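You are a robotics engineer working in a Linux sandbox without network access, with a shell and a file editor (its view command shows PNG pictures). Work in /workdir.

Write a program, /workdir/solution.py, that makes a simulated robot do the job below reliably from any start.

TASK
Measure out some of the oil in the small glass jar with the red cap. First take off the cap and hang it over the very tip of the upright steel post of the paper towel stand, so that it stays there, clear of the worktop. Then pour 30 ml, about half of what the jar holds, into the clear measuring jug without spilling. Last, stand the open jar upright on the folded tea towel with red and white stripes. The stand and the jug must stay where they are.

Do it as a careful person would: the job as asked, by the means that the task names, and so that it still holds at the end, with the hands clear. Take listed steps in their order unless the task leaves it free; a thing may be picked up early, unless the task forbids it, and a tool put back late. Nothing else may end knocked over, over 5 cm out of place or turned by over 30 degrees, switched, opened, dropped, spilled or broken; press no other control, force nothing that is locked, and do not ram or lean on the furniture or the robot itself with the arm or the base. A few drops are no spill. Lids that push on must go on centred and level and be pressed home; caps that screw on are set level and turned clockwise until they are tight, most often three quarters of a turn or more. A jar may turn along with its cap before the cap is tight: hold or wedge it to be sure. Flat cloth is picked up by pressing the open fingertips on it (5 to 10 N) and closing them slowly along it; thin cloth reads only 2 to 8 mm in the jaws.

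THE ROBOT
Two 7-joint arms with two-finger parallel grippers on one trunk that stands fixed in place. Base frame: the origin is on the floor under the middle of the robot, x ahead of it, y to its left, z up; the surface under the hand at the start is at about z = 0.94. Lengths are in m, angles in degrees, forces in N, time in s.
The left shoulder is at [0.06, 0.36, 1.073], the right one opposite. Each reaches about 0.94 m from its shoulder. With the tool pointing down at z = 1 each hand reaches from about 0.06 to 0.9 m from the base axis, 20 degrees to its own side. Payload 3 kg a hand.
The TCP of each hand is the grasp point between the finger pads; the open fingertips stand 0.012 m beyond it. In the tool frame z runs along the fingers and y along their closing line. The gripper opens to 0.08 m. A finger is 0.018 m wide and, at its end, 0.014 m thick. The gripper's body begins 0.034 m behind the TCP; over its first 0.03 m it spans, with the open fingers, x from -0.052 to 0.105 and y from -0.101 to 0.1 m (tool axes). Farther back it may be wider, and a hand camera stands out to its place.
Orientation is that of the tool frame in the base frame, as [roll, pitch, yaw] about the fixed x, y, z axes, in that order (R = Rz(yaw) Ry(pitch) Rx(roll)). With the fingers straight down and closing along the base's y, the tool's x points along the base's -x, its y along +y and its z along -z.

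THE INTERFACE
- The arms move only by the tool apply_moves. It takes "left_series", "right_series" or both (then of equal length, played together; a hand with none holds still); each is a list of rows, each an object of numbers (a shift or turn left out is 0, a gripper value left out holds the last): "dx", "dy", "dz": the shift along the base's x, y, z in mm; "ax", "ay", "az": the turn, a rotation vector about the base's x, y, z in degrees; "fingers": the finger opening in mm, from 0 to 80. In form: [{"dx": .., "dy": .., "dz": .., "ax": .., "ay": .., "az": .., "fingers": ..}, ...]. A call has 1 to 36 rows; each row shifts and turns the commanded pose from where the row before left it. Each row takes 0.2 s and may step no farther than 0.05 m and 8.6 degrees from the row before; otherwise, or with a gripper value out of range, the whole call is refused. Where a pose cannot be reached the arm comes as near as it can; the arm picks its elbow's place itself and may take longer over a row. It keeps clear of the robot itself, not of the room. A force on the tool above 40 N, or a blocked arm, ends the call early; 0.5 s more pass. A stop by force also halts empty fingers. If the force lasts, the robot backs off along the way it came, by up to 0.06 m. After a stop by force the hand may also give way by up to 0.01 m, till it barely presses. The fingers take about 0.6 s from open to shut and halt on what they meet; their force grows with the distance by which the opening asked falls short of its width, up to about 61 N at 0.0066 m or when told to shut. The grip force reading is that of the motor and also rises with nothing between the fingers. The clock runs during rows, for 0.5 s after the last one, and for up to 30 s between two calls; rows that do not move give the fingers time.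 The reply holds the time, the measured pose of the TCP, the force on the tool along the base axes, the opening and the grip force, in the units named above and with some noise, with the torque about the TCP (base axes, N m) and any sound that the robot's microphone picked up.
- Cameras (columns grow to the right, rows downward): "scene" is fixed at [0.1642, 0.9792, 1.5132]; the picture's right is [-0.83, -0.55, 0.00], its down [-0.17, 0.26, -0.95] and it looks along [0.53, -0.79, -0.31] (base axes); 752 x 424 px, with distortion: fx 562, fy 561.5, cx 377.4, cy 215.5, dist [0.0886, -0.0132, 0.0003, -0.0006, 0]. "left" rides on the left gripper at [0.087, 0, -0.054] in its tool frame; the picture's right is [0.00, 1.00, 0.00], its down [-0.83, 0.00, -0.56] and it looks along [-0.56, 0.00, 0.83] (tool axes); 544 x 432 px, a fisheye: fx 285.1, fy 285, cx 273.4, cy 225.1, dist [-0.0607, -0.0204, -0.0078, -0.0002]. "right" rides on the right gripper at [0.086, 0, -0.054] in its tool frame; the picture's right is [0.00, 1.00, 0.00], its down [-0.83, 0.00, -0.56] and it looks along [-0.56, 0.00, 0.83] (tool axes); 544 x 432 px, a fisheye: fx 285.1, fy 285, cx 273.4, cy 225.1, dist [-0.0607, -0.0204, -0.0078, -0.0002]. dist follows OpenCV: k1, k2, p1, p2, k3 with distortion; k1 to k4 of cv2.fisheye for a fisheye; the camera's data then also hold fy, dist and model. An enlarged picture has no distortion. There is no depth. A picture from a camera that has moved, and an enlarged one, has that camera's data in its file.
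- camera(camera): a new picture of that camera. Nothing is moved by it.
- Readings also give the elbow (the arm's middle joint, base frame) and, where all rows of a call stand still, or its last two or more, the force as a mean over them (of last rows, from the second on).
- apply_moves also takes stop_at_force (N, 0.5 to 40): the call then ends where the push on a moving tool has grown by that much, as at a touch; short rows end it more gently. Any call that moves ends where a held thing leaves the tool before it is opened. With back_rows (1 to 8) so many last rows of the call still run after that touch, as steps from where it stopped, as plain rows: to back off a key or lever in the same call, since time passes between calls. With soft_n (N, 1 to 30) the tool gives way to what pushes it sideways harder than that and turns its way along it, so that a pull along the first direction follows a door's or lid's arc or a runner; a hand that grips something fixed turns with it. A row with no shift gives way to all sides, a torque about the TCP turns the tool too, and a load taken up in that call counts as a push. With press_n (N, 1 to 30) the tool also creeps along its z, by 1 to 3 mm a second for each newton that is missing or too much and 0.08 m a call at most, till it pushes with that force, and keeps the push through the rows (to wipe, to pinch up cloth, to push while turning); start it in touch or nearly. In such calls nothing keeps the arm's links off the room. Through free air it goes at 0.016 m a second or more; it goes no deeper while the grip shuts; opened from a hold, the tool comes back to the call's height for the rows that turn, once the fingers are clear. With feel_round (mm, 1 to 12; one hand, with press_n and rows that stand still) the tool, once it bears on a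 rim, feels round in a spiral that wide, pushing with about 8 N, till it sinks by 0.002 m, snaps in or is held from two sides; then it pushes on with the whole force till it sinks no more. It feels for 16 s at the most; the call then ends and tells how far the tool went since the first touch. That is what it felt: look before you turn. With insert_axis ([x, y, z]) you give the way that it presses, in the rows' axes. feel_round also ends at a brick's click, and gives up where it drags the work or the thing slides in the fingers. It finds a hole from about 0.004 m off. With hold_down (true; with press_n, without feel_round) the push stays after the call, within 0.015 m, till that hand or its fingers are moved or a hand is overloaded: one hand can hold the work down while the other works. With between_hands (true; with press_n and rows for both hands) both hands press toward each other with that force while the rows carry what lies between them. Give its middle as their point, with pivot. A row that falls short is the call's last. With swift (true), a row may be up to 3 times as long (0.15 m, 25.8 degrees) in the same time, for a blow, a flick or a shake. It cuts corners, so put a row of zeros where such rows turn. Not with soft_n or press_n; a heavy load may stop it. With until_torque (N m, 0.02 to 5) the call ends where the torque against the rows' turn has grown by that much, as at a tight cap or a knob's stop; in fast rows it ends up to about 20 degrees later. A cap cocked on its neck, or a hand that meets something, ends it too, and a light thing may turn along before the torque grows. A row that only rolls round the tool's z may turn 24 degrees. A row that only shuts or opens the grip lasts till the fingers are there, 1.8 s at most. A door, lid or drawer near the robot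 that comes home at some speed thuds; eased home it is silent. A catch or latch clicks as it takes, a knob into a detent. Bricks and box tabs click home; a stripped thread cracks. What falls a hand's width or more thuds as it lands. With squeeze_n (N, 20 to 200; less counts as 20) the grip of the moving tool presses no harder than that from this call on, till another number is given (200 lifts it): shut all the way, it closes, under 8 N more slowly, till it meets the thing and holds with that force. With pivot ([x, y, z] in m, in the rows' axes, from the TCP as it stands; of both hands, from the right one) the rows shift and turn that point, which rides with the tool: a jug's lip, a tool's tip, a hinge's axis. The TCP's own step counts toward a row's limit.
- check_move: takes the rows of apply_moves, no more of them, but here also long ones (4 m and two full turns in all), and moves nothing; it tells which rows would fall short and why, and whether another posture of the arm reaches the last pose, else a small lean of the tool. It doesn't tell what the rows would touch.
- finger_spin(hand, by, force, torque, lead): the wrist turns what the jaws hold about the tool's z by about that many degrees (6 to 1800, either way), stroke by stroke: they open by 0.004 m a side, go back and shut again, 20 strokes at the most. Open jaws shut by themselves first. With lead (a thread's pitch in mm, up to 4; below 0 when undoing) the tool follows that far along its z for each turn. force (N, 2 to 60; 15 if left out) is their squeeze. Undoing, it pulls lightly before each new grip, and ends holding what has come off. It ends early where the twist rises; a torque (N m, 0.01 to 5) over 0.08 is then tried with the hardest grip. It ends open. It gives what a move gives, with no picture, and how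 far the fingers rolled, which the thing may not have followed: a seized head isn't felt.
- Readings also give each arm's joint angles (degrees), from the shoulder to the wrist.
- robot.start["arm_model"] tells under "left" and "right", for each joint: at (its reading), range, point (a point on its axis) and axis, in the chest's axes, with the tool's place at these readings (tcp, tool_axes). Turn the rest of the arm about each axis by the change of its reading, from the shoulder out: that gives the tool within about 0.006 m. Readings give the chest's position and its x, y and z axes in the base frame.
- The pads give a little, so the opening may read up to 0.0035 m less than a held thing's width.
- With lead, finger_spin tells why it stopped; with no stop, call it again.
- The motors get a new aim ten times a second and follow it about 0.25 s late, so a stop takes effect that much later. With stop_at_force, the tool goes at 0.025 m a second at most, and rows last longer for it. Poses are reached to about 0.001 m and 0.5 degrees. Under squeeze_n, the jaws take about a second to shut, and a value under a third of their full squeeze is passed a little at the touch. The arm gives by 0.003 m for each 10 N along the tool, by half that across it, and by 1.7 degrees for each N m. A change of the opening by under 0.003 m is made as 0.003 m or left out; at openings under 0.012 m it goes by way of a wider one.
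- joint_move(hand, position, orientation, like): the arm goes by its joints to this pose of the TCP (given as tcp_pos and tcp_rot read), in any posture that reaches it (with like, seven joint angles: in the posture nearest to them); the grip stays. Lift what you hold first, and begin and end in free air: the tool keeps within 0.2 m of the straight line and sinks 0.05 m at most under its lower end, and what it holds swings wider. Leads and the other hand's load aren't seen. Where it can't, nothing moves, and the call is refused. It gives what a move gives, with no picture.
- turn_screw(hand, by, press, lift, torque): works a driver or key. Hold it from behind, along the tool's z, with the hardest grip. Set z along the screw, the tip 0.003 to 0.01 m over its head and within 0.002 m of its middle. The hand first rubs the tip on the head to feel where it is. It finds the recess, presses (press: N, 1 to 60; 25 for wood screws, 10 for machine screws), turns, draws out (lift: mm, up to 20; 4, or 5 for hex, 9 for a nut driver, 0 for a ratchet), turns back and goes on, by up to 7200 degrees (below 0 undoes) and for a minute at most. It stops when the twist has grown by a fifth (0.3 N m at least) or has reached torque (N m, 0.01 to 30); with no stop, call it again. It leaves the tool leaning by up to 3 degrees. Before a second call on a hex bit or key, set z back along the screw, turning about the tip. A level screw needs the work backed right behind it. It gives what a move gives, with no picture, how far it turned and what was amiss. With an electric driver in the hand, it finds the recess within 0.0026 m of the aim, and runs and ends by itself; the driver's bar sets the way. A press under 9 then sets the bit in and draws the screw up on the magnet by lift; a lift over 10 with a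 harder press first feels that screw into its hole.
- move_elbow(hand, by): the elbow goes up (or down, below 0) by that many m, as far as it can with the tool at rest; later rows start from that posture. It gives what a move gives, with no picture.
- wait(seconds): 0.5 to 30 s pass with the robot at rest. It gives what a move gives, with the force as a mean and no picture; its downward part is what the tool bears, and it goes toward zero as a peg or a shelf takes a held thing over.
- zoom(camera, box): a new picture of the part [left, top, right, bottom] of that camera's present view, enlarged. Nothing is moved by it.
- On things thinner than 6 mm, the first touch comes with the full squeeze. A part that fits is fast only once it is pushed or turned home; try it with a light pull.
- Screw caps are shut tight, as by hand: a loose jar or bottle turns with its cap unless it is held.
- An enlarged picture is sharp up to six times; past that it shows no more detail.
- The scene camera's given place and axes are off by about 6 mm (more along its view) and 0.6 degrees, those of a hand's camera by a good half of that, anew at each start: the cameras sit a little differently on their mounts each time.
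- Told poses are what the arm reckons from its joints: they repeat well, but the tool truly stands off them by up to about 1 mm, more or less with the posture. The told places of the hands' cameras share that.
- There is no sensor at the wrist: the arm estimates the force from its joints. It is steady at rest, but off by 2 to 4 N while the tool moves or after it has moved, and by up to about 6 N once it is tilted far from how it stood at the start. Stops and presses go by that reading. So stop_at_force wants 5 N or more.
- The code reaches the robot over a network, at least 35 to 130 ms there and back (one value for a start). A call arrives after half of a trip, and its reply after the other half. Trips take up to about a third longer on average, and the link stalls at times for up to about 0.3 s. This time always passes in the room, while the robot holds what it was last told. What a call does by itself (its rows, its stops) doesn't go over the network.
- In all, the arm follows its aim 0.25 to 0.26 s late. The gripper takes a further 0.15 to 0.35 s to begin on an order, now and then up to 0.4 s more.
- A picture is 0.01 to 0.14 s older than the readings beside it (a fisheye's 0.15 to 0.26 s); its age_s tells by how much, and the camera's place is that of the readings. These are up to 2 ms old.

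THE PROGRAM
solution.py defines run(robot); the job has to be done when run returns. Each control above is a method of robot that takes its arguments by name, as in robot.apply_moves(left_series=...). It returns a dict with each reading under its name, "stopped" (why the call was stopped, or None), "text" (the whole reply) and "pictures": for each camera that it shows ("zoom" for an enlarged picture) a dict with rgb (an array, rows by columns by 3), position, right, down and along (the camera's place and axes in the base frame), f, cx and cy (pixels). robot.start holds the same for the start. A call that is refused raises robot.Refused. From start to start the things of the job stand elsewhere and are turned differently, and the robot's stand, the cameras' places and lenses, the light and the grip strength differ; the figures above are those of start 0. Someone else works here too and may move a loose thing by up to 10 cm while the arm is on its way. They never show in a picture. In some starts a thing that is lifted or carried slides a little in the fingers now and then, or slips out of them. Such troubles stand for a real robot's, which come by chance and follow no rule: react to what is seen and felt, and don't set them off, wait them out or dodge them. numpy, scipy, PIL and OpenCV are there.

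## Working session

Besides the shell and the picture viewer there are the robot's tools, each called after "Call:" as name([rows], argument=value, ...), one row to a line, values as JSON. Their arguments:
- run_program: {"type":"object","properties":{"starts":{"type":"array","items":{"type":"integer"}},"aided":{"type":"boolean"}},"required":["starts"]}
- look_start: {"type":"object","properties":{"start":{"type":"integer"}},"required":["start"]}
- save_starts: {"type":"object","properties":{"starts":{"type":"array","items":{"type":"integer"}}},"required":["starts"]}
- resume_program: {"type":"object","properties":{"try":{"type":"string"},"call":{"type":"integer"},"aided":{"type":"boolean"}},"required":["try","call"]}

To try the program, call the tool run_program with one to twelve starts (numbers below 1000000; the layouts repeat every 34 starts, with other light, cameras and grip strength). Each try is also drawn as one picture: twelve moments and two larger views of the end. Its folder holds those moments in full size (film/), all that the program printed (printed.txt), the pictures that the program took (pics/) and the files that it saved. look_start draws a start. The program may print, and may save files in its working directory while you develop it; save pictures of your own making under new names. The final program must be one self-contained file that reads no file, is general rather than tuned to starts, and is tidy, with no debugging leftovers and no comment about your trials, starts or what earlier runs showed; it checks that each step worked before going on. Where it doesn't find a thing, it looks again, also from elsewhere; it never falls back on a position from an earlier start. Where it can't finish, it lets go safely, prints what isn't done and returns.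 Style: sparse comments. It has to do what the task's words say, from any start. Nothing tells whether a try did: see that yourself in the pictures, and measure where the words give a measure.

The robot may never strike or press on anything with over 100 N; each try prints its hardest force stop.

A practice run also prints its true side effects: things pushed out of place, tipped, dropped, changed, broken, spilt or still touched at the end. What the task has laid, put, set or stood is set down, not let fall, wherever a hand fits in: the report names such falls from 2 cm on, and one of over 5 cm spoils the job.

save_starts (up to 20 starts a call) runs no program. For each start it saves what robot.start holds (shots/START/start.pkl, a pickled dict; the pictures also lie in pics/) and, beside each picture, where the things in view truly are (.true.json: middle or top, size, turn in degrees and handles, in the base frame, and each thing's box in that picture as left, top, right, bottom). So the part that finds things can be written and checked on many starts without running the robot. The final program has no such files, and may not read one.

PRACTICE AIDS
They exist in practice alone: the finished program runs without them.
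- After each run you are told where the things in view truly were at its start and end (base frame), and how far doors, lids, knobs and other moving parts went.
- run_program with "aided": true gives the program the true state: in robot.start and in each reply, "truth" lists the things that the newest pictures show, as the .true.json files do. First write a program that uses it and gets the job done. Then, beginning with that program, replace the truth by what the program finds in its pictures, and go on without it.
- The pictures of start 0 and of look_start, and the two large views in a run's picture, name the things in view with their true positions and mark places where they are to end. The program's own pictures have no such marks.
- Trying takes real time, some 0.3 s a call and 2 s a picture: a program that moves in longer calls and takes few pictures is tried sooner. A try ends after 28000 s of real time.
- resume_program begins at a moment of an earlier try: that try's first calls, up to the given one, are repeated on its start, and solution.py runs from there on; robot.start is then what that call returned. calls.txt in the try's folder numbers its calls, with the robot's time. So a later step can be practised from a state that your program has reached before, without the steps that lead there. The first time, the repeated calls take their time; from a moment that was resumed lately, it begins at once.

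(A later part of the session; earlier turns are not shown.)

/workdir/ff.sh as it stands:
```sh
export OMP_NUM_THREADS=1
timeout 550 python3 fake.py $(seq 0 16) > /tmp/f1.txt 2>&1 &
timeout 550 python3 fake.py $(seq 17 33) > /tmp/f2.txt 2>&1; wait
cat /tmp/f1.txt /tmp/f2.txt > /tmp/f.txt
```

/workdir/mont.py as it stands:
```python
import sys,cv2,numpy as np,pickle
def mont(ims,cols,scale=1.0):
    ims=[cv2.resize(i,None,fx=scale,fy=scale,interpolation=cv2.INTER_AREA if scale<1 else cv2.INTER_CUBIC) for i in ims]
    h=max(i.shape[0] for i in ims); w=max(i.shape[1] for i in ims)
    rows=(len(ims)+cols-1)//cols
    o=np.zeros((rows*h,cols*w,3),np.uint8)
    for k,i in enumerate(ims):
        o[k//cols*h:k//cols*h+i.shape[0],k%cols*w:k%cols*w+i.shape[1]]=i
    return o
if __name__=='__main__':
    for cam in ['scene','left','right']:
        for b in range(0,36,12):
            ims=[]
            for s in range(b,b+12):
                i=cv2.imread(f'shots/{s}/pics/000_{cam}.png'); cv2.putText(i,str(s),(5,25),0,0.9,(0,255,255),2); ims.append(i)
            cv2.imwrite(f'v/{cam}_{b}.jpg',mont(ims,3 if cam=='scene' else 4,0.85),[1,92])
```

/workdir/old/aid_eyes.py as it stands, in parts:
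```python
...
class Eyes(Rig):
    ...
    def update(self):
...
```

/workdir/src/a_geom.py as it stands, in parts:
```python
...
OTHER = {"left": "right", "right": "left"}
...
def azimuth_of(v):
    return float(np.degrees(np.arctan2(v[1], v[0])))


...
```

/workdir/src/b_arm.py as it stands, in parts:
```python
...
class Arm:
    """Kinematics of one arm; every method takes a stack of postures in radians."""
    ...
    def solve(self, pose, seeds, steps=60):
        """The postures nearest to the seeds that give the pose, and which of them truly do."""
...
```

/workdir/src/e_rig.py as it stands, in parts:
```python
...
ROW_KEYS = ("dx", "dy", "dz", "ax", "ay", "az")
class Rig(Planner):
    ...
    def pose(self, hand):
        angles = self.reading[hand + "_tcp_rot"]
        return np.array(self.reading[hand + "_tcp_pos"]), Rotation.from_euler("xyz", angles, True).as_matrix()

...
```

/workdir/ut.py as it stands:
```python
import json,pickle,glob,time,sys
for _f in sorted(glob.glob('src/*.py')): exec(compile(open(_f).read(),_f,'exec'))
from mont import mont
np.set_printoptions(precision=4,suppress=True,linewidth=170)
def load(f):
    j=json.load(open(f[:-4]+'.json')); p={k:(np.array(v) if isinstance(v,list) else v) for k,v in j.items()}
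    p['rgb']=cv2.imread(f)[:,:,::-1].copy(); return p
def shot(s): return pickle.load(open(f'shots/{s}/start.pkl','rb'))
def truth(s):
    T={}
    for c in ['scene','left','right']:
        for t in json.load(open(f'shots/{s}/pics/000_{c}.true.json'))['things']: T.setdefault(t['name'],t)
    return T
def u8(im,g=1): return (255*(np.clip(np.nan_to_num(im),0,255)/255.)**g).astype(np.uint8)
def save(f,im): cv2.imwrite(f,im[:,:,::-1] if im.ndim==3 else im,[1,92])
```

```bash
        options = []
        facing = self.facing("left", self.towel)
        for along, across in itertools.product((0, 0.015, 0.03, 0.045, 0.06), (0, -0.025, 0.025)):
            shift = across * heading(facing + 90) - along * heading(facing)
            if (np.abs(shift @ self.towel_axes)[:2] > TOWEL_HALF - JAR_RADIUS - 0.01).any():
                continue
            for swing in (0, -15, 15, -30, 30, -45, 45):
                axes, place = tool_axes(facing + swing, pitch), self.towel + shift + NECK_GRIP * UP
                places = [place + 0.16 * UP - 0.1 * heading(facing + swing), place + 0.11 * UP, place,
                          place - 0.035 * axes[:, 2], place - 0.035 * axes[:, 2] + 0.08 * UP]
                options.append((30 * np.linalg.norm(shift) + abs(swing) / 200, [(p, axes) for p in places]))
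        return options

    def take_neck(self):
        """The left hand takes the jar by its neck, slanting, so that it can reach the towel."""
        self.back_off("right", 0.05)
        self.pass_jar("right")
        plans = [(self.choose("left", self.towel_options(pitch), ("worktop",)), pitch) for pitch in (50, 42, 60)]
        plans = [(best[0] + abs(pitch - 50) / 30, pitch) for best, pitch in plans if best is not None]
        if not plans:
            raise Trouble("the towel is out of reach")
        self.neck_pitch = min(plans)[1]
        foot, options = self.jar("right"), []
        for swing in (0, -20, 20, -40, 40):
            axes, place = tool_axes(INWARD["left"] + swing, self.neck_pitch), foot + NECK_GRIP * UP
            options.append((abs(swing) / 60, [(place - 0.07 * axes[:, 2], axes), (place, axes)]))
        self.reach("left", options, ("hand",))
        foot[2] = self.see_ring("left", foot)[0][2]
        self.take_jar("left", foot, NECK_GRIP, NECK_RADIUS)
        self.back_off("right", 0.12)

    def stand_jar(self):
        for attempt in range(3):
            _, above, down, _, _ = self.reach("left", self.towel_options(self.neck_pitch), ("worktop",))
            if attempt == 2 or self.towel_stayed("left"):
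                break
            self.park("left")
            self.find_towel([], "right", self.towel)
            self.park("right")
        self.slide("left", above)
        self.slide("left", (down[0] + 0.03 * UP, down[1]))
        if not self.feel("left", -0.045 * UP, 6) or not self.holds("left", NECK_RADIUS):
            raise Trouble("the jar did not come to stand")
        foot = np.r_[self.jar("left")[:2], self.towel[2]]
        self.let_go("left", 60)
        self.back_off("left", 0.035)
        self.shift("left", 0.04 * UP)
        picture = self.look("left", foot + 0.06 * UP, 0.14)
        self.shift("left", 0.06 * UP)
        if fit_label(picture, foot)[2] < 0.25 and fit_ring(picture, foot)[1] < 0.35:
            raise Trouble("the jar was not seen standing")

    def run(self):
        self.survey()
        self.share_work()
        self.park(self.holder)
        self.pick_jar()
        self.give_to_holder()
        self.unscrew()
        self.regrip_cap()
        self.hang_cap()
        if self.holder == "right":
            self.pass_jar("left")
        self.pour()
        self.take_neck()
        self.stand_jar()
P
cat > src/i_run.py <<'P'
import pickle, sys, time, traceback
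_LOG = []
_TXT = []


def _say(*a):
    _TXT.append(" ".join(str(x) for x in a))
    with open("dev.txt", "a") as f:
        f.write(_TXT[-1] + "\n")


def _fmt(x):
    if isinstance(x, (tuple, list)):
        return "(" + " ".join(_fmt(y) for y in x) + ")"
    x = np.asarray(x)
    return "yaw%.0f" % azimuth_of(x[:, 0]) if x.shape == (3, 3) else str(np.round(x, 4).tolist())


def _wrap(name):
    inner = globals()[name]

    def outer(*a, **k):
        t0 = time.time()
        r = inner(*a, **k)
        _say("     ", name, _fmt(r), "(%.1fs)" % (time.time() - t0))
        return r
    globals()[name] = outer


class DevJob(Job):
    def __init__(self, robot):
        self.T, self.n = {}, 0
        super().__init__(robot)
        self.note(robot.start)

    def note(self, r):
        for t in r.get("truth") or []:
            self.T[t["name"]] = t

    def stack(self):
        f, names = sys._getframe(2), []
        while f and f.f_code.co_name != "run":
            if f.f_code.co_name not in ("call", "play", "travel", "look"):
                names.append(f.f_code.co_name)
            f = f.f_back
        return "/".join(names[::-1])

    def call(self, name, **k):
        r = super().call(name, **k)
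        self.note(r)
        self.n += 1
        if name not in ("wait", "camera", "zoom"):
            h = k.get("hand") or ("left" if "left_series" in k else "right")
            l, x = self.reading, ""
            if name == "joint_move":
                x = "dq %.0f" % np.abs(np.array(k["like"]) - l[h + "_joint angles"]).max()
            if name == "finger_spin":
                x = r["text"][-110:].replace("\n", "|")
            for line in r["text"].split("\n"):
                if "sound" in line.lower() or "heard" in line.lower():
                    x += " " + line
            _say(self.n, self.stack(), name[:5], l["time_s"], h, l[h + "_tcp_pos"], "F", l[h + "_contact_force"], "w",
                 l["left_grip_width"], l["right_grip_width"], r["stopped"] or "", x)
        return r

    def look(self, hand, at=None, size=0.0):
        p = super().look(hand, at, size)
        _LOG.append(dict(tag=self.stack(), hand=hand, n=self.n, pic=p, T=dict(self.T), guess=at, held=dict(self.held),
                         pose={h: self.pose(h) for h in OTHER}, island=self.island,
                         know={k: v for k, v in vars(self).items() if k in ("cap", "tip", "jug", "towel")}))
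        with open("log.pkl", "ab") as f:
            pickle.dump(_LOG[-1], f)
        T = self.T
        _say(self.n, "  PIC", self.stack(), hand, {h: (self.jar(h)).round(4).tolist() for h in self.held},
             *(["TRUE foot", (np.array(T["spice jar"]["centre"]) - .0515 * UP).round(4).tolist(), T["spice jar"]["tilt"], T["spice jar"]["yaw"],
                "cap", (np.array(T["lid"]["centre"]) + .009 * UP).round(4).tolist(), T["lid"]["tilt"]] if "lid" in T and "spice jar" in T else []))
        return p

    def tip_jar(self, tilt):
        _say("TILT %.2f" % tilt)
        print("tilt %.2f" % tilt)
        super().tip_jar(tilt)

    def measure_oil(self, expected):
        level = super().measure_oil(expected)
        _say("LEVEL %.2f" % (level * 1000))
        print("level %.2f" % (level * 1000))
        return level


def run(robot):
    for name in "find_island find_cap find_stand find_jug find_towel fit_cap fit_ring fit_label fit_level fit_post".split():
        _wrap(name)
    job = DevJob(robot)
    try:
        job.run()
        print("done, poured %.1f" % job.poured, "time", job.reading["time_s"])
    except Trouble as trouble:
        print("TROUBLE", trouble, job.n)
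        _say("TROUBLE", trouble)
        for hand in OTHER:
            job.look(hand)
    except Exception:
        print(traceback.format_exc()[-900:])
P
sh mk.sh; cat > fake.py <<'P'
import glob
exec(open('ut.py').read())
F=pickle.load(open('isl.pkl','rb'))
exec(open('old/fakerobot.py').read())
def jugaxis(T):
    c=np.array(T['measuring jug']['centre']); return c-.012*unit((np.array(T['measuring jug']['handles'][0])-c)*[1,1,0])
class FJob(Job):
    def shut_on(s,hand,radius,squeeze=200): s.robot.want=2*radius-.001; return super().shut_on(hand,radius,squeeze)
    def feel(s,hand,shift,force,step=.002):
        if shift[2]<-.015 and abs(shift[0])+abs(shift[1])<1e-6 and force<8: super().feel(hand,shift*.75,force,step); return True
        return super().feel(hand,shift,force,step)
    def choose(s,hand,options,meeting=(),seeds=24):
        b=super().choose(hand,options,meeting,seeds)
        f=sys._getframe(1)
        if f.f_code.co_name=='reach': f=f.f_back
        s.trace.append('%s:%s'%(f.f_code.co_name[:7],'-' if b is None else '%.1f/%d'%(b[0],b[3]*1000)))
        return b
    def centre_cap(s,hand,second): s.slide(hand,second); return True
    def measure_oil(s,e): s.e=e; return super().measure_oil(e)
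def mock(n,j,noise):
    T=truth(n); g=globals(); r=np.random.default_rng(n+int(noise*1e4)); e=lambda: np.r_[r.normal(0,noise,2),0]
    tip=np.r_[T['paper towel stand']['centre'][:2],1.254]+e(); jug=np.r_[jugaxis(T)[:2],1.085]+e(); cap=np.r_[T['lid']['centre'][:2],1.046]+e(); tw=np.r_[T['folded tea towel']['centre'][:2],.954]+e()
    g['find_island']=lambda p:((np.array([F[n][0],F[n][1],0]),turn(UP,np.degrees(F[n][2]))),1)
    g['find_cap']=lambda *a:(cap,1); g['find_stand']=lambda *a:(tip,1); g['find_jug']=lambda *a:(jug,1)
    g['find_towel']=lambda *a:((tw,turn(UP,T['folded tea towel']['yaw'])),1)
    g['fit_cap']=lambda p,guess,shape,sp:(guess+(.004*UP if len(sp)==1 and shape==SHUT_CAP else 0),1); g['fit_ring']=lambda p,f:(f.copy(),1); g['fit_post']=lambda p,t:(t,1)
    g['fit_label']=lambda p,f:(j.robot.label(j),f,1)
    def lev(p,f,lo,hi): p['position']=f+(j.e-.012)*UP; return j.e,1
    g['fit_level']=lev
if __name__=='__main__':
  import os
  for n in (map(int,sys.argv[1:]) if sys.argv[1:] else range(34)):
    r=Fake(n); j=FJob(r); j.trace=[]; t0=time.time(); mock(n,j,float(os.environ.get('NOISE',0)))
    try: j.run(); res='ok'
    except Trouble as e: res='FAIL '+str(e)
    print(n,j.capper,res,r.calls,'%.0fs cpu %.0f'%(r.t,time.time()-t0),' '.join(j.trace),flush=True)
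P
git status 2>/dev/null | head -1; ls old
```

```text
1348 solution.py
aid_eyes.py
e1.py
e2.py
e3.py
e4.py
e5.py
f_find_v1.py
f_find_v2.py
h_job_v1.py
kin.py
lib0.py
lib1.py
t1.py
t3.py
```

```bash
cd /workdir && cat > old/fakerobot.py <<'P'
class Fake:
    fake=True
    class Refused(Exception): pass
    def __init__(s,n):
        s.start=dict(shot(n)); s.n=n
        s.arms={h:Arm(s.start,h) for h in OTHER}; s.q={h:np.radians(s.start[h+'_joint angles']) for h in OTHER}
        s.cmd={h:tuple(x[0] for x in s.arms[h].pose(s.q[h])) for h in OTHER}; s.w={h:.08 for h in OTHER}; s.calls=0; s.lab=None; s.t=0
    def label(s,job):
        az=azimuth_of(job.told[job.capper][1][:,1])
        if s.lab is None: s.lab=s.n*77-az
        return s.lab+az
    def reply(s,stopped=None):
        s.calls+=1; r={'stopped':stopped,'text':'','time_s':0,'pictures':{'left':s.start['pictures']['left'],'right':s.start['pictures']['right'],'zoom':s.start['pictures']['left']}}
        for h in OTHER:
            p,R=(x[0] for x in s.arms[h].pose(s.q[h]))
            with warnings.catch_warnings():
                warnings.simplefilter('ignore'); e=Rotation.from_matrix(R).as_euler('xyz',degrees=True)
            r.update({h+'_tcp_pos':p,h+'_tcp_rot':e,h+'_joint angles':np.degrees(s.q[h]),h+'_grip_width':s.w[h]})
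        return r
    def apply_moves(s,left_series=None,right_series=None,**k):
        h='left' if left_series else 'right'
        for row in left_series or right_series:
            d=np.array([row.get(k,0) for k in ROW_KEYS]); assert np.linalg.norm(d[:3])<50 and np.linalg.norm(d[3:])<8.6
            s.cmd[h]=(s.cmd[h][0]+d[:3]/1000,Rotation.from_rotvec(np.radians(d[3:])).as_matrix()@s.cmd[h][1])
            s.q[h]=s.arms[h].solve(s.cmd[h],s.q[h],20)[0][0]; s.t+=.2
            if 'fingers' in row: s.w[h]=max(row['fingers']/1000,s.want)
        s.t+=.6
        return s.reply()
    want=.038
    def joint_move(s,hand,position,orientation,like):
        s.t+=1+np.abs(np.radians(like)-s.q[hand]).max()*1.5
        s.q[hand]=np.radians(like); s.cmd[hand]=tuple(x[0] for x in s.arms[hand].pose(s.q[hand])); return s.reply()
    def wait(s,**k): return s.reply()
    camera=zoom=finger_spin=wait
P
sh ff.sh; cut -c1-330 /tmp/f.txt
```

```text
0 right ok 138 187s cpu 7 look_ov:0.1/158 share_w:1.8/12 park:0.2/156 pick_ja:1.4/18 present:0.2/183 stand_b:0.6/29 present:0.3/72 stand_b:0.6/22 unscrew:0.5/28 regrip_:0.3/64 hang_ca:1.8/12 measure:0.3/50 tip_jar:0.2/67 show_ja:0.2/122 measure:0.0/51 tip_jar:0.2/67 show_ja:0.2/117 measure:0.0/50 stand_b:0.2/58 take_ne:0.5/41 ta
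1 right ok 130 178s cpu 7 look_ov:0.2/181 share_w:1.8/12 park:0.2/156 pick_ja:1.3/18 present:0.2/183 stand_b:0.6/29 unscrew:0.3/28 regrip_:0.3/64 hang_ca:1.8/12 measure:0.2/50 tip_jar:0.2/67 show_ja:0.2/122 measure:0.0/51 tip_jar:0.2/67 show_ja:0.2/117 measure:0.0/50 stand_b:0.2/58 take_ne:0.6/34 take_ne:0.6/46 take_ne:0.7/49 ta
2 right ok 136 185s cpu 7 look_ov:0.1/147 share_w:1.8/12 park:0.2/157 pick_ja:1.3/18 present:0.2/183 stand_b:0.6/29 present:0.2/72 stand_b:0.4/27 unscrew:0.4/32 regrip_:0.3/64 hang_ca:1.8/12 measure:0.3/50 tip_jar:0.1/67 show_ja:0.1/113 measure:0.0/51 tip_jar:0.1/67 show_ja:0.1/113 measure:0.0/50 stand_b:0.2/58 take_ne:0.5/42 ta
3 right ok 139 192s cpu 11 look_ov:0.1/193 share_w:1.8/12 park:0.3/157 pick_ja:1.3/18 present:0.2/183 stand_b:0.6/29 present:0.4/79 stand_b:0.1/34 unscrew:0.6/32 regrip_:0.3/64 hang_ca:1.8/12 measure:0.4/50 tip_jar:0.1/67 show_ja:0.2/122 measure:0.0/51 tip_jar:0.1/67 show_ja:0.2/117 measure:0.0/50 stand_b:0.2/58 take_ne:0.8/32 t
4 right ok 140 193s cpu 17 look_ov:0.1/190 share_w:1.8/12 park:0.3/156 pick_ja:1.4/19 present:0.2/183 stand_b:0.6/29 present:0.4/80 stand_b:0.1/35 unscrew:0.7/28 regrip_:0.3/64 hang_ca:1.8/12 measure:0.3/50 tip_jar:0.1/67 show_ja:0.1/122 measure:0.0/51 tip_jar:0.1/67 show_ja:0.1/117 measure:0.0/50 stand_b:0.2/58 take_ne:1.5/39 t
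5 right ok 139 188s cpu 8 look_ov:0.2/182 share_w:1.8/12 park:0.2/156 pick_ja:1.4/18 present:0.4/182 stand_b:0.6/29 present:0.2/72 stand_b:0.4/26 unscrew:0.5/28 regrip_:0.3/64 hang_ca:1.9/12 measure:0.2/50 tip_jar:0.2/67 show_ja:0.2/122 measure:0.0/51 tip_jar:0.2/67 show_ja:0.1/117 measure:0.0/50 stand_b:0.2/58 take_ne:0.5/38 ta
6 left ok 147 206s cpu 12 look_ov:0.3/141 share_w:- share_w:- share_w:1.8/12 park:0.4/156 pick_ja:1.3/19 present:0.2/185 stand_b:0.4/50 unscrew:0.1/50 regrip_:0.4/76 hang_ca:1.8/12 stand_b:0.5/58 measure:0.2/50 tip_jar:0.8/67 show_ja:0.3/122 measure:0.0/50 tip_jar:0.8/67 show_ja:0.3/116 measure:0.0/49 stand_b:0.2/58 take_ne:0.8/
7 right ok 139 190s cpu 11 look_ov:0.3/179 share_w:1.8/12 park:0.4/156 pick_ja:1.3/18 present:0.2/183 stand_b:0.6/29 present:0.3/72 stand_b:0.6/22 unscrew:0.4/32 regrip_:0.3/64 hang_ca:1.8/12 measure:0.3/50 tip_jar:0.2/67 show_ja:0.2/122 measure:0.0/51 tip_jar:0.2/67 show_ja:0.2/117 measure:0.0/50 stand_b:0.2/58 take_ne:1.0/72 t
8 right ok 139 192s cpu 16 look_ov:0.1/192 share_w:1.8/12 park:0.3/156 pick_ja:1.3/18 present:0.2/183 stand_b:0.6/29 present:1.2/74 stand_b:0.1/33 unscrew:0.7/32 regrip_:0.3/64 hang_ca:1.8/12 measure:0.3/50 tip_jar:0.1/67 show_ja:0.2/122 measure:0.1/51 tip_jar:0.1/67 show_ja:0.1/117 measure:0.0/50 stand_b:0.2/58 take_ne:1.3/21 t
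9 right ok 138 190s cpu 19 look_ov:0.1/192 share_w:1.8/12 park:0.3/156 pick_ja:1.3/19 present:0.2/182 stand_b:0.6/29 present:0.3/72 stand_b:0.3/27 unscrew:0.6/28 regrip_:0.3/64 hang_ca:1.8/12 measure:0.3/50 tip_jar:0.1/67 show_ja:0.2/123 measure:0.0/51 tip_jar:0.1/67 show_ja:0.2/117 measure:0.0/50 stand_b:0.2/58 take_ne:1.7/37 t
10 right ok 136 181s cpu 10 look_ov:0.1/189 share_w:1.8/12 park:0.2/156 pick_ja:1.4/19 present:0.2/173 stand_b:0.6/29 present:0.2/79 stand_b:0.1/34 unscrew:0.4/28 regrip_:0.3/64 hang_ca:2.0/12 measure:0.1/51 tip_jar:0.2/67 show_ja:0.1/115 measure:0.0/51 tip_jar:0.2/67 show_ja:0.1/115 measure:0.0/50 stand_b:0.2/58 take_ne:0.6/36 
11 right ok 134 180s cpu 7 look_ov:0.1/156 share_w:1.7/12 park:0.2/156 pick_ja:1.3/18 present:0.2/183 stand_b:0.6/29 present:0.1/80 stand_b:0.1/34 unscrew:0.3/32 regrip_:0.3/64 hang_ca:1.8/12 measure:0.3/51 tip_jar:0.1/67 show_ja:0.1/122 measure:0.0/51 tip_jar:0.1/67 show_ja:0.1/117 measure:0.0/50 stand_b:0.2/58 take_ne:0.5/39 t
12 right ok 140 191s cpu 6 look_ov:0.2/129 share_w:1.7/12 park:0.3/156 pick_ja:1.4/19 present:0.2/182 stand_b:0.6/29 present:0.3/72 stand_b:0.4/26 unscrew:0.5/32 regrip_:0.3/64 hang_ca:1.8/12 measure:0.3/50 tip_jar:0.1/67 show_ja:0.2/122 measure:0.0/51 tip_jar:0.1/67 show_ja:0.2/117 measure:0.0/50 stand_b:0.2/58 take_ne:0.5/73 t
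13 right ok 141 194s cpu 18 look_ov:0.1/190 share_w:1.8/12 park:0.3/156 pick_ja:1.3/19 present:0.2/183 stand_b:0.6/29 present:1.4/83 stand_b:0.0/39 unscrew:0.7/28 regrip_:0.3/64 hang_ca:1.9/12 measure:0.3/50 tip_jar:0.1/67 show_ja:0.1/122 measure:0.0/51 tip_jar:0.1/67 show_ja:0.1/117 measure:0.0/50 stand_b:0.2/58 take_ne:2.2/37 
14 right ok 137 188s cpu 10 look_ov:0.2/189 share_w:1.7/12 park:0.2/156 pick_ja:1.3/19 present:0.2/182 stand_b:0.6/29 present:0.3/72 stand_b:0.6/22 unscrew:0.5/28 regrip_:0.3/64 hang_ca:1.8/12 measure:0.3/51 tip_jar:0.1/67 show_ja:0.1/123 measure:0.0/51 tip_jar:0.1/67 show_ja:0.1/117 measure:0.0/50 stand_b:0.2/58 take_ne:1.0/68 
15 right ok 130 175s cpu 7 look_ov:0.1/153 share_w:1.8/12 park:0.2/156 pick_ja:1.3/18 present:0.2/183 stand_b:0.6/29 unscrew:0.3/28 regrip_:0.3/64 hang_ca:2.0/12 measure:0.2/51 tip_jar:0.1/67 show_ja:0.1/122 measure:0.0/51 tip_jar:0.1/67 show_ja:0.1/117 measure:0.0/50 stand_b:0.2/58 take_ne:0.6/42 take_ne:0.6/47 take_ne:0.7/35 t
16 right ok 139 189s cpu 10 look_ov:0.1/191 share_w:1.8/12 park:0.3/156 pick_ja:1.3/18 present:0.4/183 stand_b:0.6/29 present:0.2/72 stand_b:0.3/27 unscrew:0.4/32 regrip_:0.3/64 hang_ca:1.8/12 measure:0.3/50 tip_jar:0.1/67 show_ja:0.1/122 measure:0.0/51 tip_jar:0.1/67 show_ja:0.1/117 measure:0.0/50 stand_b:0.2/58 take_ne:1.0/67 
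17 right ok 139 191s cpu 7 look_ov:0.1/186 share_w:1.7/12 park:0.2/156 pick_ja:1.3/18 present:0.2/183 stand_b:0.6/29 present:0.4/78 stand_b:0.1/33 unscrew:0.6/32 regrip_:0.3/64 hang_ca:1.8/12 measure:0.3/50 tip_jar:0.2/67 show_ja:0.1/122 measure:0.0/51 tip_jar:0.2/67 show_ja:0.1/117 measure:0.0/50 stand_b:0.2/58 take_ne:0.4/47 t
18 right FAIL the towel is out of reach 119 164s cpu 15 look_ov:0.2/191 share_w:1.8/12 park:0.3/157 pick_ja:1.3/19 present:0.2/183 stand_b:0.6/29 present:0.4/81 stand_b:0.1/35 unscrew:0.7/28 regrip_:0.3/64 hang_ca:1.9/12 measure:0.4/50 tip_jar:0.2/67 show_ja:0.2/122 measure:0.0/51 tip_jar:0.2/67 show_ja:0.2/117 measure:0.0/50 st
19 left ok 154 215s cpu 10 look_ov:0.2/156 share_w:- share_w:- share_w:1.8/12 park:0.4/156 pick_ja:2.7/15 present:0.4/188 stand_b:0.4/65 present:0.2/85 stand_b:0.0/50 unscrew:0.3/50 regrip_:0.4/76 hang_ca:1.8/12 stand_b:0.4/58 measure:0.2/50 tip_jar:0.6/67 show_ja:0.3/122 measure:0.0/50 tip_jar:0.6/67 show_ja:0.2/116 measure:0.0
20 right ok 132 183s cpu 7 look_ov:0.1/189 share_w:1.7/12 park:0.2/156 pick_ja:1.3/18 present:0.4/182 stand_b:0.6/29 unscrew:0.3/28 regrip_:0.3/64 hang_ca:1.8/12 measure:0.3/51 tip_jar:0.1/67 show_ja:0.1/122 measure:0.0/51 tip_jar:0.1/67 show_ja:0.1/117 measure:0.0/50 stand_b:0.2/58 take_ne:0.6/46 take_ne:0.5/51 take_ne:0.6/40 t
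21 right ok 136 185s cpu 8 look_ov:0.1/192 share_w:1.7/12 park:0.3/156 pick_ja:1.3/18 present:0.2/182 stand_b:0.6/29 present:0.3/72 stand_b:0.6/22 unscrew:0.4/32 regrip_:0.3/64 hang_ca:1.8/12 measure:0.3/50 tip_jar:0.1/67 show_ja:0.1/122 measure:0.0/51 tip_jar:0.1/67 show_ja:0.1/117 measure:0.0/50 stand_b:0.2/58 take_ne:0.5/40 t
22 right ok 140 194s cpu 7 look_ov:0.1/187 share_w:1.8/12 park:0.2/156 pick_ja:1.3/18 present:0.2/183 stand_b:0.6/29 present:1.1/75 stand_b:0.1/34 unscrew:0.7/32 regrip_:0.3/64 hang_ca:1.8/12 measure:0.3/50 tip_jar:0.1/67 show_ja:0.1/122 measure:0.1/51 tip_jar:0.1/67 show_ja:0.1/117 measure:0.0/50 stand_b:0.2/58 take_ne:0.4/65 t
23 right ok 143 196s cpu 8 look_ov:0.2/191 share_w:1.8/12 park:0.3/157 pick_ja:1.3/18 present:0.2/182 stand_b:0.6/29 present:0.4/72 stand_b:0.3/27 unscrew:0.6/28 regrip_:0.3/64 hang_ca:1.8/12 measure:0.4/50 tip_jar:0.2/67 show_ja:0.2/122 measure:0.0/51 tip_jar:0.1/67 show_ja:0.2/117 measure:0.0/50 stand_b:0.2/58 take_ne:0.5/49 t
24 right ok 138 187s cpu 11 look_ov:0.2/189 share_w:1.8/12 park:0.2/156 pick_ja:1.3/19 present:0.2/183 stand_b:0.6/29 present:0.2/78 stand_b:0.1/33 unscrew:0.4/28 regrip_:0.3/64 hang_ca:1.8/12 measure:0.4/50 tip_jar:0.1/67 show_ja:0.1/122 measure:0.0/51 tip_jar:0.1/67 show_ja:0.1/117 measure:0.0/50 stand_b:0.2/58 take_ne:1.0/53 
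25 right ok 138 189s cpu 11 look_ov:0.2/191 share_w:1.8/12 park:0.3/156 pick_ja:1.3/18 present:0.4/183 stand_b:0.6/29 present:0.1/81 stand_b:0.1/33 unscrew:0.3/32 regrip_:0.3/64 hang_ca:1.8/12 measure:0.3/51 tip_jar:0.2/67 show_ja:0.2/122 measure:0.0/51 tip_jar:0.2/67 show_ja:0.2/117 measure:0.0/50 stand_b:0.2/58 take_ne:0.9/29 
26 right ok 140 191s cpu 7 look_ov:0.1/191 share_w:1.7/12 park:0.3/156 pick_ja:1.3/19 present:0.2/182 stand_b:0.6/29 present:0.3/72 stand_b:0.4/26 unscrew:0.5/32 regrip_:0.3/64 hang_ca:1.8/12 measure:0.3/50 tip_jar:0.1/67 show_ja:0.2/122 measure:0.0/51 tip_jar:0.1/67 show_ja:0.1/117 measure:0.0/50 stand_b:0.2/58 take_ne:0.4/41 t
27 right ok 141 194s cpu 9 look_ov:0.1/189 share_w:1.8/12 park:0.2/156 pick_ja:1.3/19 present:0.2/182 stand_b:0.6/29 present:1.6/82 stand_b:0.1/38 unscrew:0.7/28 regrip_:0.3/64 hang_ca:1.8/12 measure:0.2/50 tip_jar:0.1/67 show_ja:0.1/122 measure:0.0/51 tip_jar:0.1/67 show_ja:0.1/117 measure:0.0/50 stand_b:0.2/58 take_ne:0.5/49 t
28 right ok 139 191s cpu 8 look_ov:0.1/189 share_w:1.8/12 park:0.2/156 pick_ja:1.4/18 present:0.3/184 stand_b:0.6/29 present:0.3/72 stand_b:0.6/22 unscrew:0.5/28 regrip_:0.3/64 hang_ca:1.8/12 measure:0.3/50 tip_jar:0.1/67 show_ja:0.1/122 measure:0.0/51 tip_jar:0.1/67 show_ja:0.1/117 measure:0.0/50 stand_b:0.2/58 take_ne:0.6/34 t
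29 right ok 132 182s cpu 21 look_ov:0.2/192 share_w:1.8/12 park:0.3/156 pick_ja:1.3/18 present:0.2/183 stand_b:0.6/29 unscrew:0.3/28 regrip_:0.3/64 hang_ca:1.8/12 measure:0.3/51 tip_jar:0.2/67 show_ja:0.2/122 measure:0.0/51 tip_jar:0.2/67 show_ja:0.2/117 measure:0.0/50 stand_b:0.2/58 take_ne:1.7/21 take_ne:2.4/12 take_ne:2.2/33 
30 right ok 136 184s cpu 18 look_ov:0.2/188 share_w:1.8/12 park:0.2/156 pick_ja:1.3/18 present:0.2/183 stand_b:0.6/29 present:0.2/72 stand_b:0.3/28 unscrew:0.3/32 regrip_:0.3/64 hang_ca:1.8/12 measure:0.3/50 tip_jar:0.2/67 show_ja:0.1/122 measure:0.0/51 tip_jar:0.2/67 show_ja:0.1/117 measure:0.0/50 stand_b:0.2/58 take_ne:1.5/45 
31 right ok 140 194s cpu 19 look_ov:0.1/192 share_w:1.8/12 park:0.3/156 pick_ja:1.3/19 present:0.4/183 stand_b:0.6/29 present:0.4/77 stand_b:0.1/33 unscrew:0.5/32 regrip_:0.3/64 hang_ca:1.8/12 measure:0.3/50 tip_jar:0.1/67 show_ja:0.2/122 measure:0.1/51 tip_jar:0.2/67 show_ja:0.2/117 measure:0.0/50 stand_b:0.2/58 take_ne:2.0/28 
32 right ok 143 197s cpu 8 look_ov:0.3/174 share_w:- share_w:2.0/11 park:0.4/156 pick_ja:1.4/18 present:0.2/182 stand_b:0.6/29 present:0.4/82 stand_b:0.1/36 unscrew:0.7/28 regrip_:0.3/65 hang_ca:2.1/11 measure:0.4/50 tip_jar:0.2/67 show_ja:0.2/122 measure:0.1/51 tip_jar:0.2/67 show_ja:0.2/117 measure:0.0/50 stand_b:0.2/58 take_n
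33 right ok 137 186s cpu 16 look_ov:0.2/192 share_w:1.8/12 park:0.3/156 pick_ja:1.4/19 present:0.2/182 stand_b:0.6/29 present:0.2/72 stand_b:0.4/26 unscrew:0.5/28 regrip_:0.3/64 hang_ca:1.8/12 measure:0.4/50 tip_jar:0.1/67 show_ja:0.2/122 measure:0.0/51 tip_jar:0.1/67 show_ja:0.2/117 measure:0.0/50 stand_b:0.2/58 take_ne:1.9/36 
```

Call:
run_program(starts=[34,36,39,40,41,46], aided=true)

```text
start 34: the program ran to its end; ended at 271 s after 141 calls; force stops 0; side effects: none; picture: runs/011_start34/film.png
truly, at the start (base frame, m): spice jar middle [0.558, 0.074, 0.991], turned 145.0 degrees; lid middle [0.558, 0.074, 1.037], turned 145.0 degrees; paper towel stand middle [0.634, -0.161, 1.097], turned 150.0 degrees; measuring jug middle [0.55, 0.274, 1.012], turned -116.0 degrees; folded tea towel middle [0.87, 0.37, 0.948], turned 144.0 degrees
truly, at the end (base frame, m): spice jar middle [0.863, 0.367, 1.008], turned -120.0 degrees; lid middle [0.634, -0.162, 1.246], turned 61.0 degrees; paper towel stand middle [0.634, -0.161, 1.097], turned 150.0 degrees; measuring jug middle [0.55, 0.274, 1.012], turned -116.0 degrees; folded tea towel middle [0.87, 0.37, 0.948], turned 144.0 degrees; drinking glass middle [0.447, -0.47, 1.023], turned 180.0 degrees
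level 50.60
tilt 83.06
level 34.61
tilt 85.25
level 28.11
done, poured 30.3 time 271.4

start 36: the program ran to its end; ended at 274 s after 144 calls; force stops 0; side effects: none; picture: runs/011_start36/film.png
truly, at the start (base frame, m): spice jar middle [0.46, -0.099, 0.991], turned -14.0 degrees; lid middle [0.46, -0.099, 1.037], turned -14.0 degrees; paper towel stand middle [0.721, -0.168, 1.097], turned 82.0 degrees; measuring jug middle [0.475, 0.14, 1.012], turned 115.0 degrees; folded tea towel middle [0.847, 0.145, 0.948], turned 92.0 degrees
truly, at the end (base frame, m): spice jar middle [0.84, 0.141, 1.008], turned -151.0 degrees; lid middle [0.721, -0.17, 1.246], turned 80.0 degrees; paper towel stand middle [0.721, -0.168, 1.097], turned 82.0 degrees; measuring jug middle [0.475, 0.14, 1.012], turned 115.0 degrees; folded tea towel middle [0.848, 0.145, 0.948], turned 92.0 degrees
level 50.60
tilt 83.06
level 33.81
tilt 84.96
level 28.31
done, poured 30.0 time 273.8

start 39: the program ran to its end; ended at 272 s after 143 calls; force stops 0; side effects: none; picture: runs/011_start39/film.png
truly, at the start (base frame, m): spice jar middle [0.483, -0.245, 0.991], turned 66.0 degrees; lid middle [0.483, -0.245, 1.037], turned 66.0 degrees; paper towel stand middle [0.662, 0.005, 1.097], turned 14.0 degrees; measuring jug middle [0.519, 0.245, 1.012], turned -175.0 degrees; folded tea towel middle [0.834, 0.254, 0.948], turned -178.0 degrees; drinking glass middle [0.447, -0.43, 1.022], turned 180.0 degrees
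truly, at the end (base frame, m): spice jar middle [0.832, 0.252, 1.008], turned -128.0 degrees; lid middle [0.66, 0.004, 1.247], turned 153.0 degrees; paper towel stand middle [0.662, 0.005, 1.097], turned 14.0 degrees; measuring jug middle [0.519, 0.245, 1.012], turned -175.0 degrees; folded tea towel middle [0.834, 0.254, 0.948], turned -178.0 degrees; drinking glass middle [0.447, -0.43, 1.022], turned 180.0 degrees
level 50.30
tilt 83.17
level 34.21
tilt 85.32
level 28.31
done, poured 29.6 time 271.6

start 40: the program ran to its end; ended at 322 s after 166 calls; force stops 0; side effects: none; picture: runs/011_start40/film.png
truly, at the start (base frame, m): spice jar middle [0.543, 0.214, 0.991], turned -39.0 degrees; lid middle [0.543, 0.214, 1.037], turned -39.0 degrees; paper towel stand middle [0.621, 0.501, 1.097], turned -154.0 degrees; measuring jug middle [0.306, 0.588, 1.012], turned 21.0 degrees; folded tea towel middle [0.532, 0.88, 0.948], turned 177.0 degrees
truly, at the end (base frame, m): spice jar middle [0.53, 0.881, 1.008], turned -101.0 degrees; lid middle [0.62, 0.501, 1.246], turned -129.0 degrees; paper towel stand middle [0.621, 0.501, 1.097], turned -154.0 degrees; measuring jug middle [0.306, 0.588, 1.012], turned 21.0 degrees; folded tea towel middle [0.533, 0.88, 0.948], turned 177.0 degrees; drinking glass middle [0.69, 0.083, 1.022], turned -135.0 degrees
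truly, parts that move: dishwasher program dial turns from 0 (shut) to 240 (open) degrees: 0 at the start, 0 to 0 on the way, 0 at the end
level 49.40
tilt 83.50
level 31.61
tilt 85.11
level 27.31
done, poured 29.7 time 322.2

start 41: the program ran to its end; ended at 55 s after 32 calls; force stops 0; side effects: spice/cap is still touched; picture: runs/011_start41/film.png
truly, at the start (base frame, m): spice jar middle [0.483, -0.111, 0.991], turned 26.0 degrees; lid middle [0.483, -0.111, 1.037], turned 26.0 degrees; paper towel stand middle [0.839, -0.242, 1.097], turned 84.0 degrees; measuring jug middle [0.724, 0.116, 1.012], turned -170.0 degrees; folded tea towel middle [0.961, 0.327, 0.948], turned -150.0 degrees
truly, at the end (base frame, m): spice jar middle [0.4, 0.001, 1.316], turned -154.0 degrees; lid middle [0.4, 0.001, 1.362], turned -154.0 degrees; paper towel stand middle [0.839, -0.242, 1.097], turned 84.0 degrees; measuring jug middle [0.724, 0.116, 1.012], turned -170.0 degrees; folded tea towel middle [0.961, 0.327, 0.948], turned -150.0 degrees
TROUBLE the jar is no longer in the hand 30

start 46: the program ran to its end; ended at 55 s after 35 calls; force stops 0; side effects: spice tipped; picture: runs/011_start46/film.png
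truly, at the start (base frame, m): spice jar middle [0.556, -0.006, 0.991], turned -117.0 degrees; lid middle [0.556, -0.006, 1.037], turned -117.0 degrees; paper towel stand middle [0.733, -0.202, 1.097], turned -51.0 degrees; measuring jug middle [0.653, 0.138, 1.012], turned -21.0 degrees; folded tea towel middle [0.899, 0.334, 0.948], turned 16.0 degrees
truly, at the end (base frame, m): spice jar middle [0.516, -0.116, 0.963], turned -76.0 degrees; lid middle [0.471, -0.127, 0.963], turned -76.0 degrees; paper towel stand middle [0.733, -0.202, 1.097], turned -51.0 degrees; measuring jug middle [0.653, 0.138, 1.012], turned -21.0 degrees; folded tea towel middle [0.899, 0.334, 0.948], turned 16.0 degrees
TROUBLE the jar was not found 33
```

```bash
cd /workdir && cut -c1-260 runs/011_start46/dev.txt; echo; cut -c1-260 runs/011_start41/dev.txt | tail -22
cat > lg.py <<'P'
exec(open('ut.py').read())
def logs(pat):
    for f in sorted(glob.glob(f'runs/{pat}/log.pkl')):
        with open(f,'rb') as fh:
            while True:
                try: es=pickle.load(fh)
                except EOFError: break
                for e in (es if isinstance(es,list) else [es]):
                    e['run']=f.split('/')[1]; yield e
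def sheet(es,cols=5,scale=.7,out='v/a.jpg',draw=None):
    ims=[]
    for e in es:
        im=np.ascontiguousarray((e['im'] if 'im' in e else e['pic']['rgb'])[::-1,::-1,::-1]); 
        cv2.putText(im,'%s %s %s %s'%(e['run'].replace('start',''),e['n'],e['tag'].split('/')[-1],e.get('note','')),(3,20),0,.7,(0,255,255),2); ims.append(im)
    cv2.imwrite(out,mont(ims,cols,scale),[1,90])
if __name__=='__main__':
    tags=sys.argv[2].split(',') if sys.argv[2:] and sys.argv[2]!='all' else None
    sheet([e for e in logs(sys.argv[1]) if not tags or any(t==str(e['n']) if t.isdigit() else t in e['tag'] for t in tags)],int(sys.argv[3]) if sys.argv[3:] else 5,float(sys.argv[4]) if sys.argv[4:] else .7)
P
python3 lg.py "011_start4[16]" all 6 .58
```

```text
      find_island (([0.4043, 0.0473, 0.0] yaw-0) 0.6514) (6.6s)
      find_stand ([0.7358, -0.2007, 1.254] 0.6572) (0.7s)
      find_jug ([0.6346, 0.1458, 1.085] 0.7558) (0.8s)
1 survey/look_over/reach joint 6.5 left [0.5556, 0.1756, 1.327] F [-0.5, -0.4, 1.6] w 0.08 0.08  dq 1
2 survey/look_over/reach/slide apply 7.3 left [0.5564, 0.1755, 1.3256] F [-0.3, 0.4, 1.9] w 0.08 0.08  
4   PIC survey/look_over left {} TRUE foot [0.556, -0.006, 0.9395] 0 -117.0 cap [0.556, -0.006, 1.046] 0
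      find_jug ([0.6356, 0.145, 1.085] 0.7232) (1.2s)
      find_towel (([0.8883, 0.3264, 0.954] yaw16) 0.7473000288009644) (0.2s)
      find_cap ([0.5523, -0.0027, 1.046] 0.767) (0.9s)
5 park/reach joint 13.9 left [0.4205, 0.3901, 1.3734] F [-0.6, 0.2, 1.6] w 0.08 0.08  dq 0
6 pick_jar/reach joint 16.7 right [0.5303, -0.0545, 1.251] F [0.1, -0.3, 1.0] w 0.08 0.08  dq 2
7 pick_jar/reach joint 18.2 right [0.5521, -0.0028, 1.1167] F [-0.9, 0.8, 1.2] w 0.08 0.08  dq 2
9   PIC pick_jar/centre_cap/see_cap right {} TRUE foot [0.556, -0.006, 0.9395] 0 -117.0 cap [0.556, -0.006, 1.046] 0
      fit_cap ([0.5615, -0.0102, 1.0435] 0.9997) (1.5s)
10 pick_jar/centre_cap/slide apply 25.2 right [0.5518, -0.0027, 1.1163] F [0.7, 1.2, -0.9] w 0.08 0.08  
12   PIC pick_jar/centre_cap/see_cap right {} TRUE foot [0.556, -0.006, 0.9395] 0 -117.0 cap [0.556, -0.006, 1.046] 0
      fit_cap ([0.5589, -0.002, 1.0438] 0.9707) (0.7s)
13 pick_jar/approach/slide apply 28.4 right [0.5568, -0.0079, 1.0761] F [0.6, 1.2, 0.0] w 0.08 0.08  
14 pick_jar/approach/feel apply 31.1 right [0.5563, -0.0072, 1.0365] F [0.0, 2.1, 1.8] w 0.08 0.08  
16   PIC pick_jar/see_cap right {} TRUE foot [0.556, -0.006, 0.9395] 0 -117.0 cap [0.556, -0.006, 1.046] 0
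      fit_cap ([0.5562, -0.0077, 1.046] 0.6571) (0.0s)
17 pick_jar/lift_jar/shut_on/grip apply 34.2 right [0.5563, -0.0072, 1.0363] F [-0.4, 2.3, 1.6] w 0.08 0.038  
18 pick_jar/lift_jar/shift/slide apply 36.4 right [0.5562, -0.0076, 1.0569] F [-1.4, 1.2, -3.3] w 0.08 0.0377  
19 pick_jar/lift_jar/shift/slide apply 37.8 right [0.5561, -0.0075, 1.1164] F [0.4, 1.7, -0.2] w 0.08 0.0 stopped in row 5 (right hand): the held thing left the tool; the commanded pose is now the measured one 
20 pick_jar/let_go/grip apply 39.7 right [0.5559, -0.0077, 1.1164] F [-0.4, 0.7, 1.0] w 0.08 0.08  
21 pick_jar/slide apply 40.5 right [0.5525, -0.0026, 1.1163] F [0.8, 1.7, -0.4] w 0.08 0.08  
23   PIC pick_jar right {} TRUE foot [0.516, -0.116, 0.9115] 90 -76.0 cap [0.471, -0.127, 0.972] 90
      find_cap ([0.469, -0.1132, 1.046] 0.4236) (0.3s)
24 pick_jar/find_jar/search/look_over/reach joint 43.4 right [0.4826, -0.0597, 1.3262] F [0.9, 1.1, -1.4] w 0.08 0.08  dq 4
26   PIC pick_jar/find_jar/search/look_over right {} TRUE foot [0.516, -0.116, 0.9115] 90 -76.0 cap [0.471, -0.127, 0.972] 90
      find_cap ([0.4674, -0.1245, 1.046] 0.4584) (0.6s)
27 pick_jar/find_jar/search/look_over/reach joint 47.0 right [0.5335, -0.0946, 1.3261] F [0.2, 1.8, -0.7] w 0.08 0.08  dq 1
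29   PIC pick_jar/find_jar/search/look_over right {} TRUE foot [0.516, -0.116, 0.9115] 90 -76.0 cap [0.471, -0.127, 0.972] 90
      find_cap ([0.4675, -0.1248, 1.046] 0.3304) (0.9s)
30 pick_jar/find_jar/search/look_over/reach joint 50.9 right [0.5016, -0.045, 1.3262] F [0.9, -0.4, 0.4] w 0.08 0.08  dq 0
31 pick_jar/find_jar/search/look_over/reach joint 52.9 right [0.4658, -0.0002, 1.3259] F [0.4, 0.6, -0.6] w 0.08 0.08  dq 0
33   PIC pick_jar/find_jar/search/look_over right {} TRUE foot [0.516, -0.116, 0.9115] 90 -76.0 cap [0.471, -0.127, 0.972] 90
      find_cap ([0.4673, -0.1243, 1.046] 0.2724) (1.3s)
TROUBLE the jar was not found
34   PIC  left {} TRUE foot [0.516, -0.116, 0.9115] 90 -76.0 cap [0.471, -0.127, 0.972] 90
35   PIC  right {} TRUE foot [0.516, -0.116, 0.9115] 90 -76.0 cap [0.471, -0.127, 0.972] 90

13 pick_jar/approach/feel apply 31.7 right [0.4842, -0.1115, 1.0364] F [-1.0, -0.1, 0.2] w 0.0799 0.0799  
15   PIC pick_jar/see_cap right {} TRUE foot [0.483, -0.111, 0.9395] 0 26.0 cap [0.483, -0.111, 1.046] 0
      fit_cap ([0.4838, -0.1113, 1.046] 0.8333) (0.0s)
16 pick_jar/lift_jar/shut_on/grip apply 35.0 right [0.4841, -0.1115, 1.0362] F [-1.2, 0.0, 0.2] w 0.0799 0.0387  
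17 pick_jar/lift_jar/shift/slide apply 37.2 right [0.484, -0.1118, 1.0563] F [0.2, -0.7, -2.8] w 0.0799 0.0387  
18 pick_jar/lift_jar/shift/slide apply 38.8 right [0.4841, -0.1116, 1.1171] F [-0.4, -0.7, -3.4] w 0.0799 0.0387  
19 give_to_holder/present/reach joint 40.9 right [0.3997, 0.0002, 1.361] F [2.4, -1.7, -1.6] w 0.0799 0.0387  dq 3
20 give_to_holder/stand_by/reach joint 42.8 left [0.4107, 0.2163, 1.3172] F [-2.7, -3.7, 0.6] w 0.0799 0.0387  dq 1
21 give_to_holder/stand_by/reach joint 44.6 left [0.3999, 0.1204, 1.3067] F [-2.7, -4.9, 0.2] w 0.0799 0.0387  dq 1
23   PIC give_to_holder/hanging_foot/see_cap right {'right': [0.4, -0.0, 1.265]} TRUE foot [0.4, 0.001, 1.2655] 0 26.0 cap [0.4, 0.001, 1.372] 0
      fit_cap ([0.4, -0.0, 1.3714] 0.751) (0.0s)
24   PIC give_to_holder left {'right': [0.4, -0.0, 1.2654]} TRUE foot [0.4, 0.001, 1.2655] 0 26.0 cap [0.4, 0.001, 1.372] 0
      fit_label (269.8331 [0.4, -0.0, 1.2654] 0.0) (0.0s)
25 give_to_holder/present/reach joint 48.8 right [0.3593, -0.0844, 1.4557] F [0.1, 0.7, -2.4] w 0.0799 0.0387  dq 1
26 give_to_holder/present/reach joint 50.5 right [0.3062, -0.0823, 1.4844] F [0.8, -1.0, -1.5] w 0.0799 0.0387  dq 1
27 give_to_holder/present/reach joint 52.3 right [0.3242, -0.0264, 1.4317] F [-0.1, -1.2, -2.9] w 0.0799 0.0387  dq 0
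28 give_to_holder/present/reach joint 53.6 right [0.4006, 0.0009, 1.3601] F [-0.2, 0.3, -1.2] w 0.0799 0.0387  dq 2
30   PIC give_to_holder/hanging_foot/see_cap right {'right': [0.4, -0.0, 1.265]} TRUE foot [0.4, 0.001, 1.2645] 0 -154.0 cap [0.4, 0.001, 1.371] 0
      fit_cap ([0.4, -0.0, 1.369] 0.3398) (0.0s)
TROUBLE the jar is no longer in the hand
31   PIC  left {'right': [0.4, -0.0, 1.265]} TRUE foot [0.4, 0.001, 1.2645] 0 -154.0 cap [0.4, 0.001, 1.371] 0
32   PIC  right {'right': [0.4, -0.0, 1.265]} TRUE foot [0.4, 0.001, 1.2645] 0 -154.0 cap [0.4, 0.001, 1.371] 0
```

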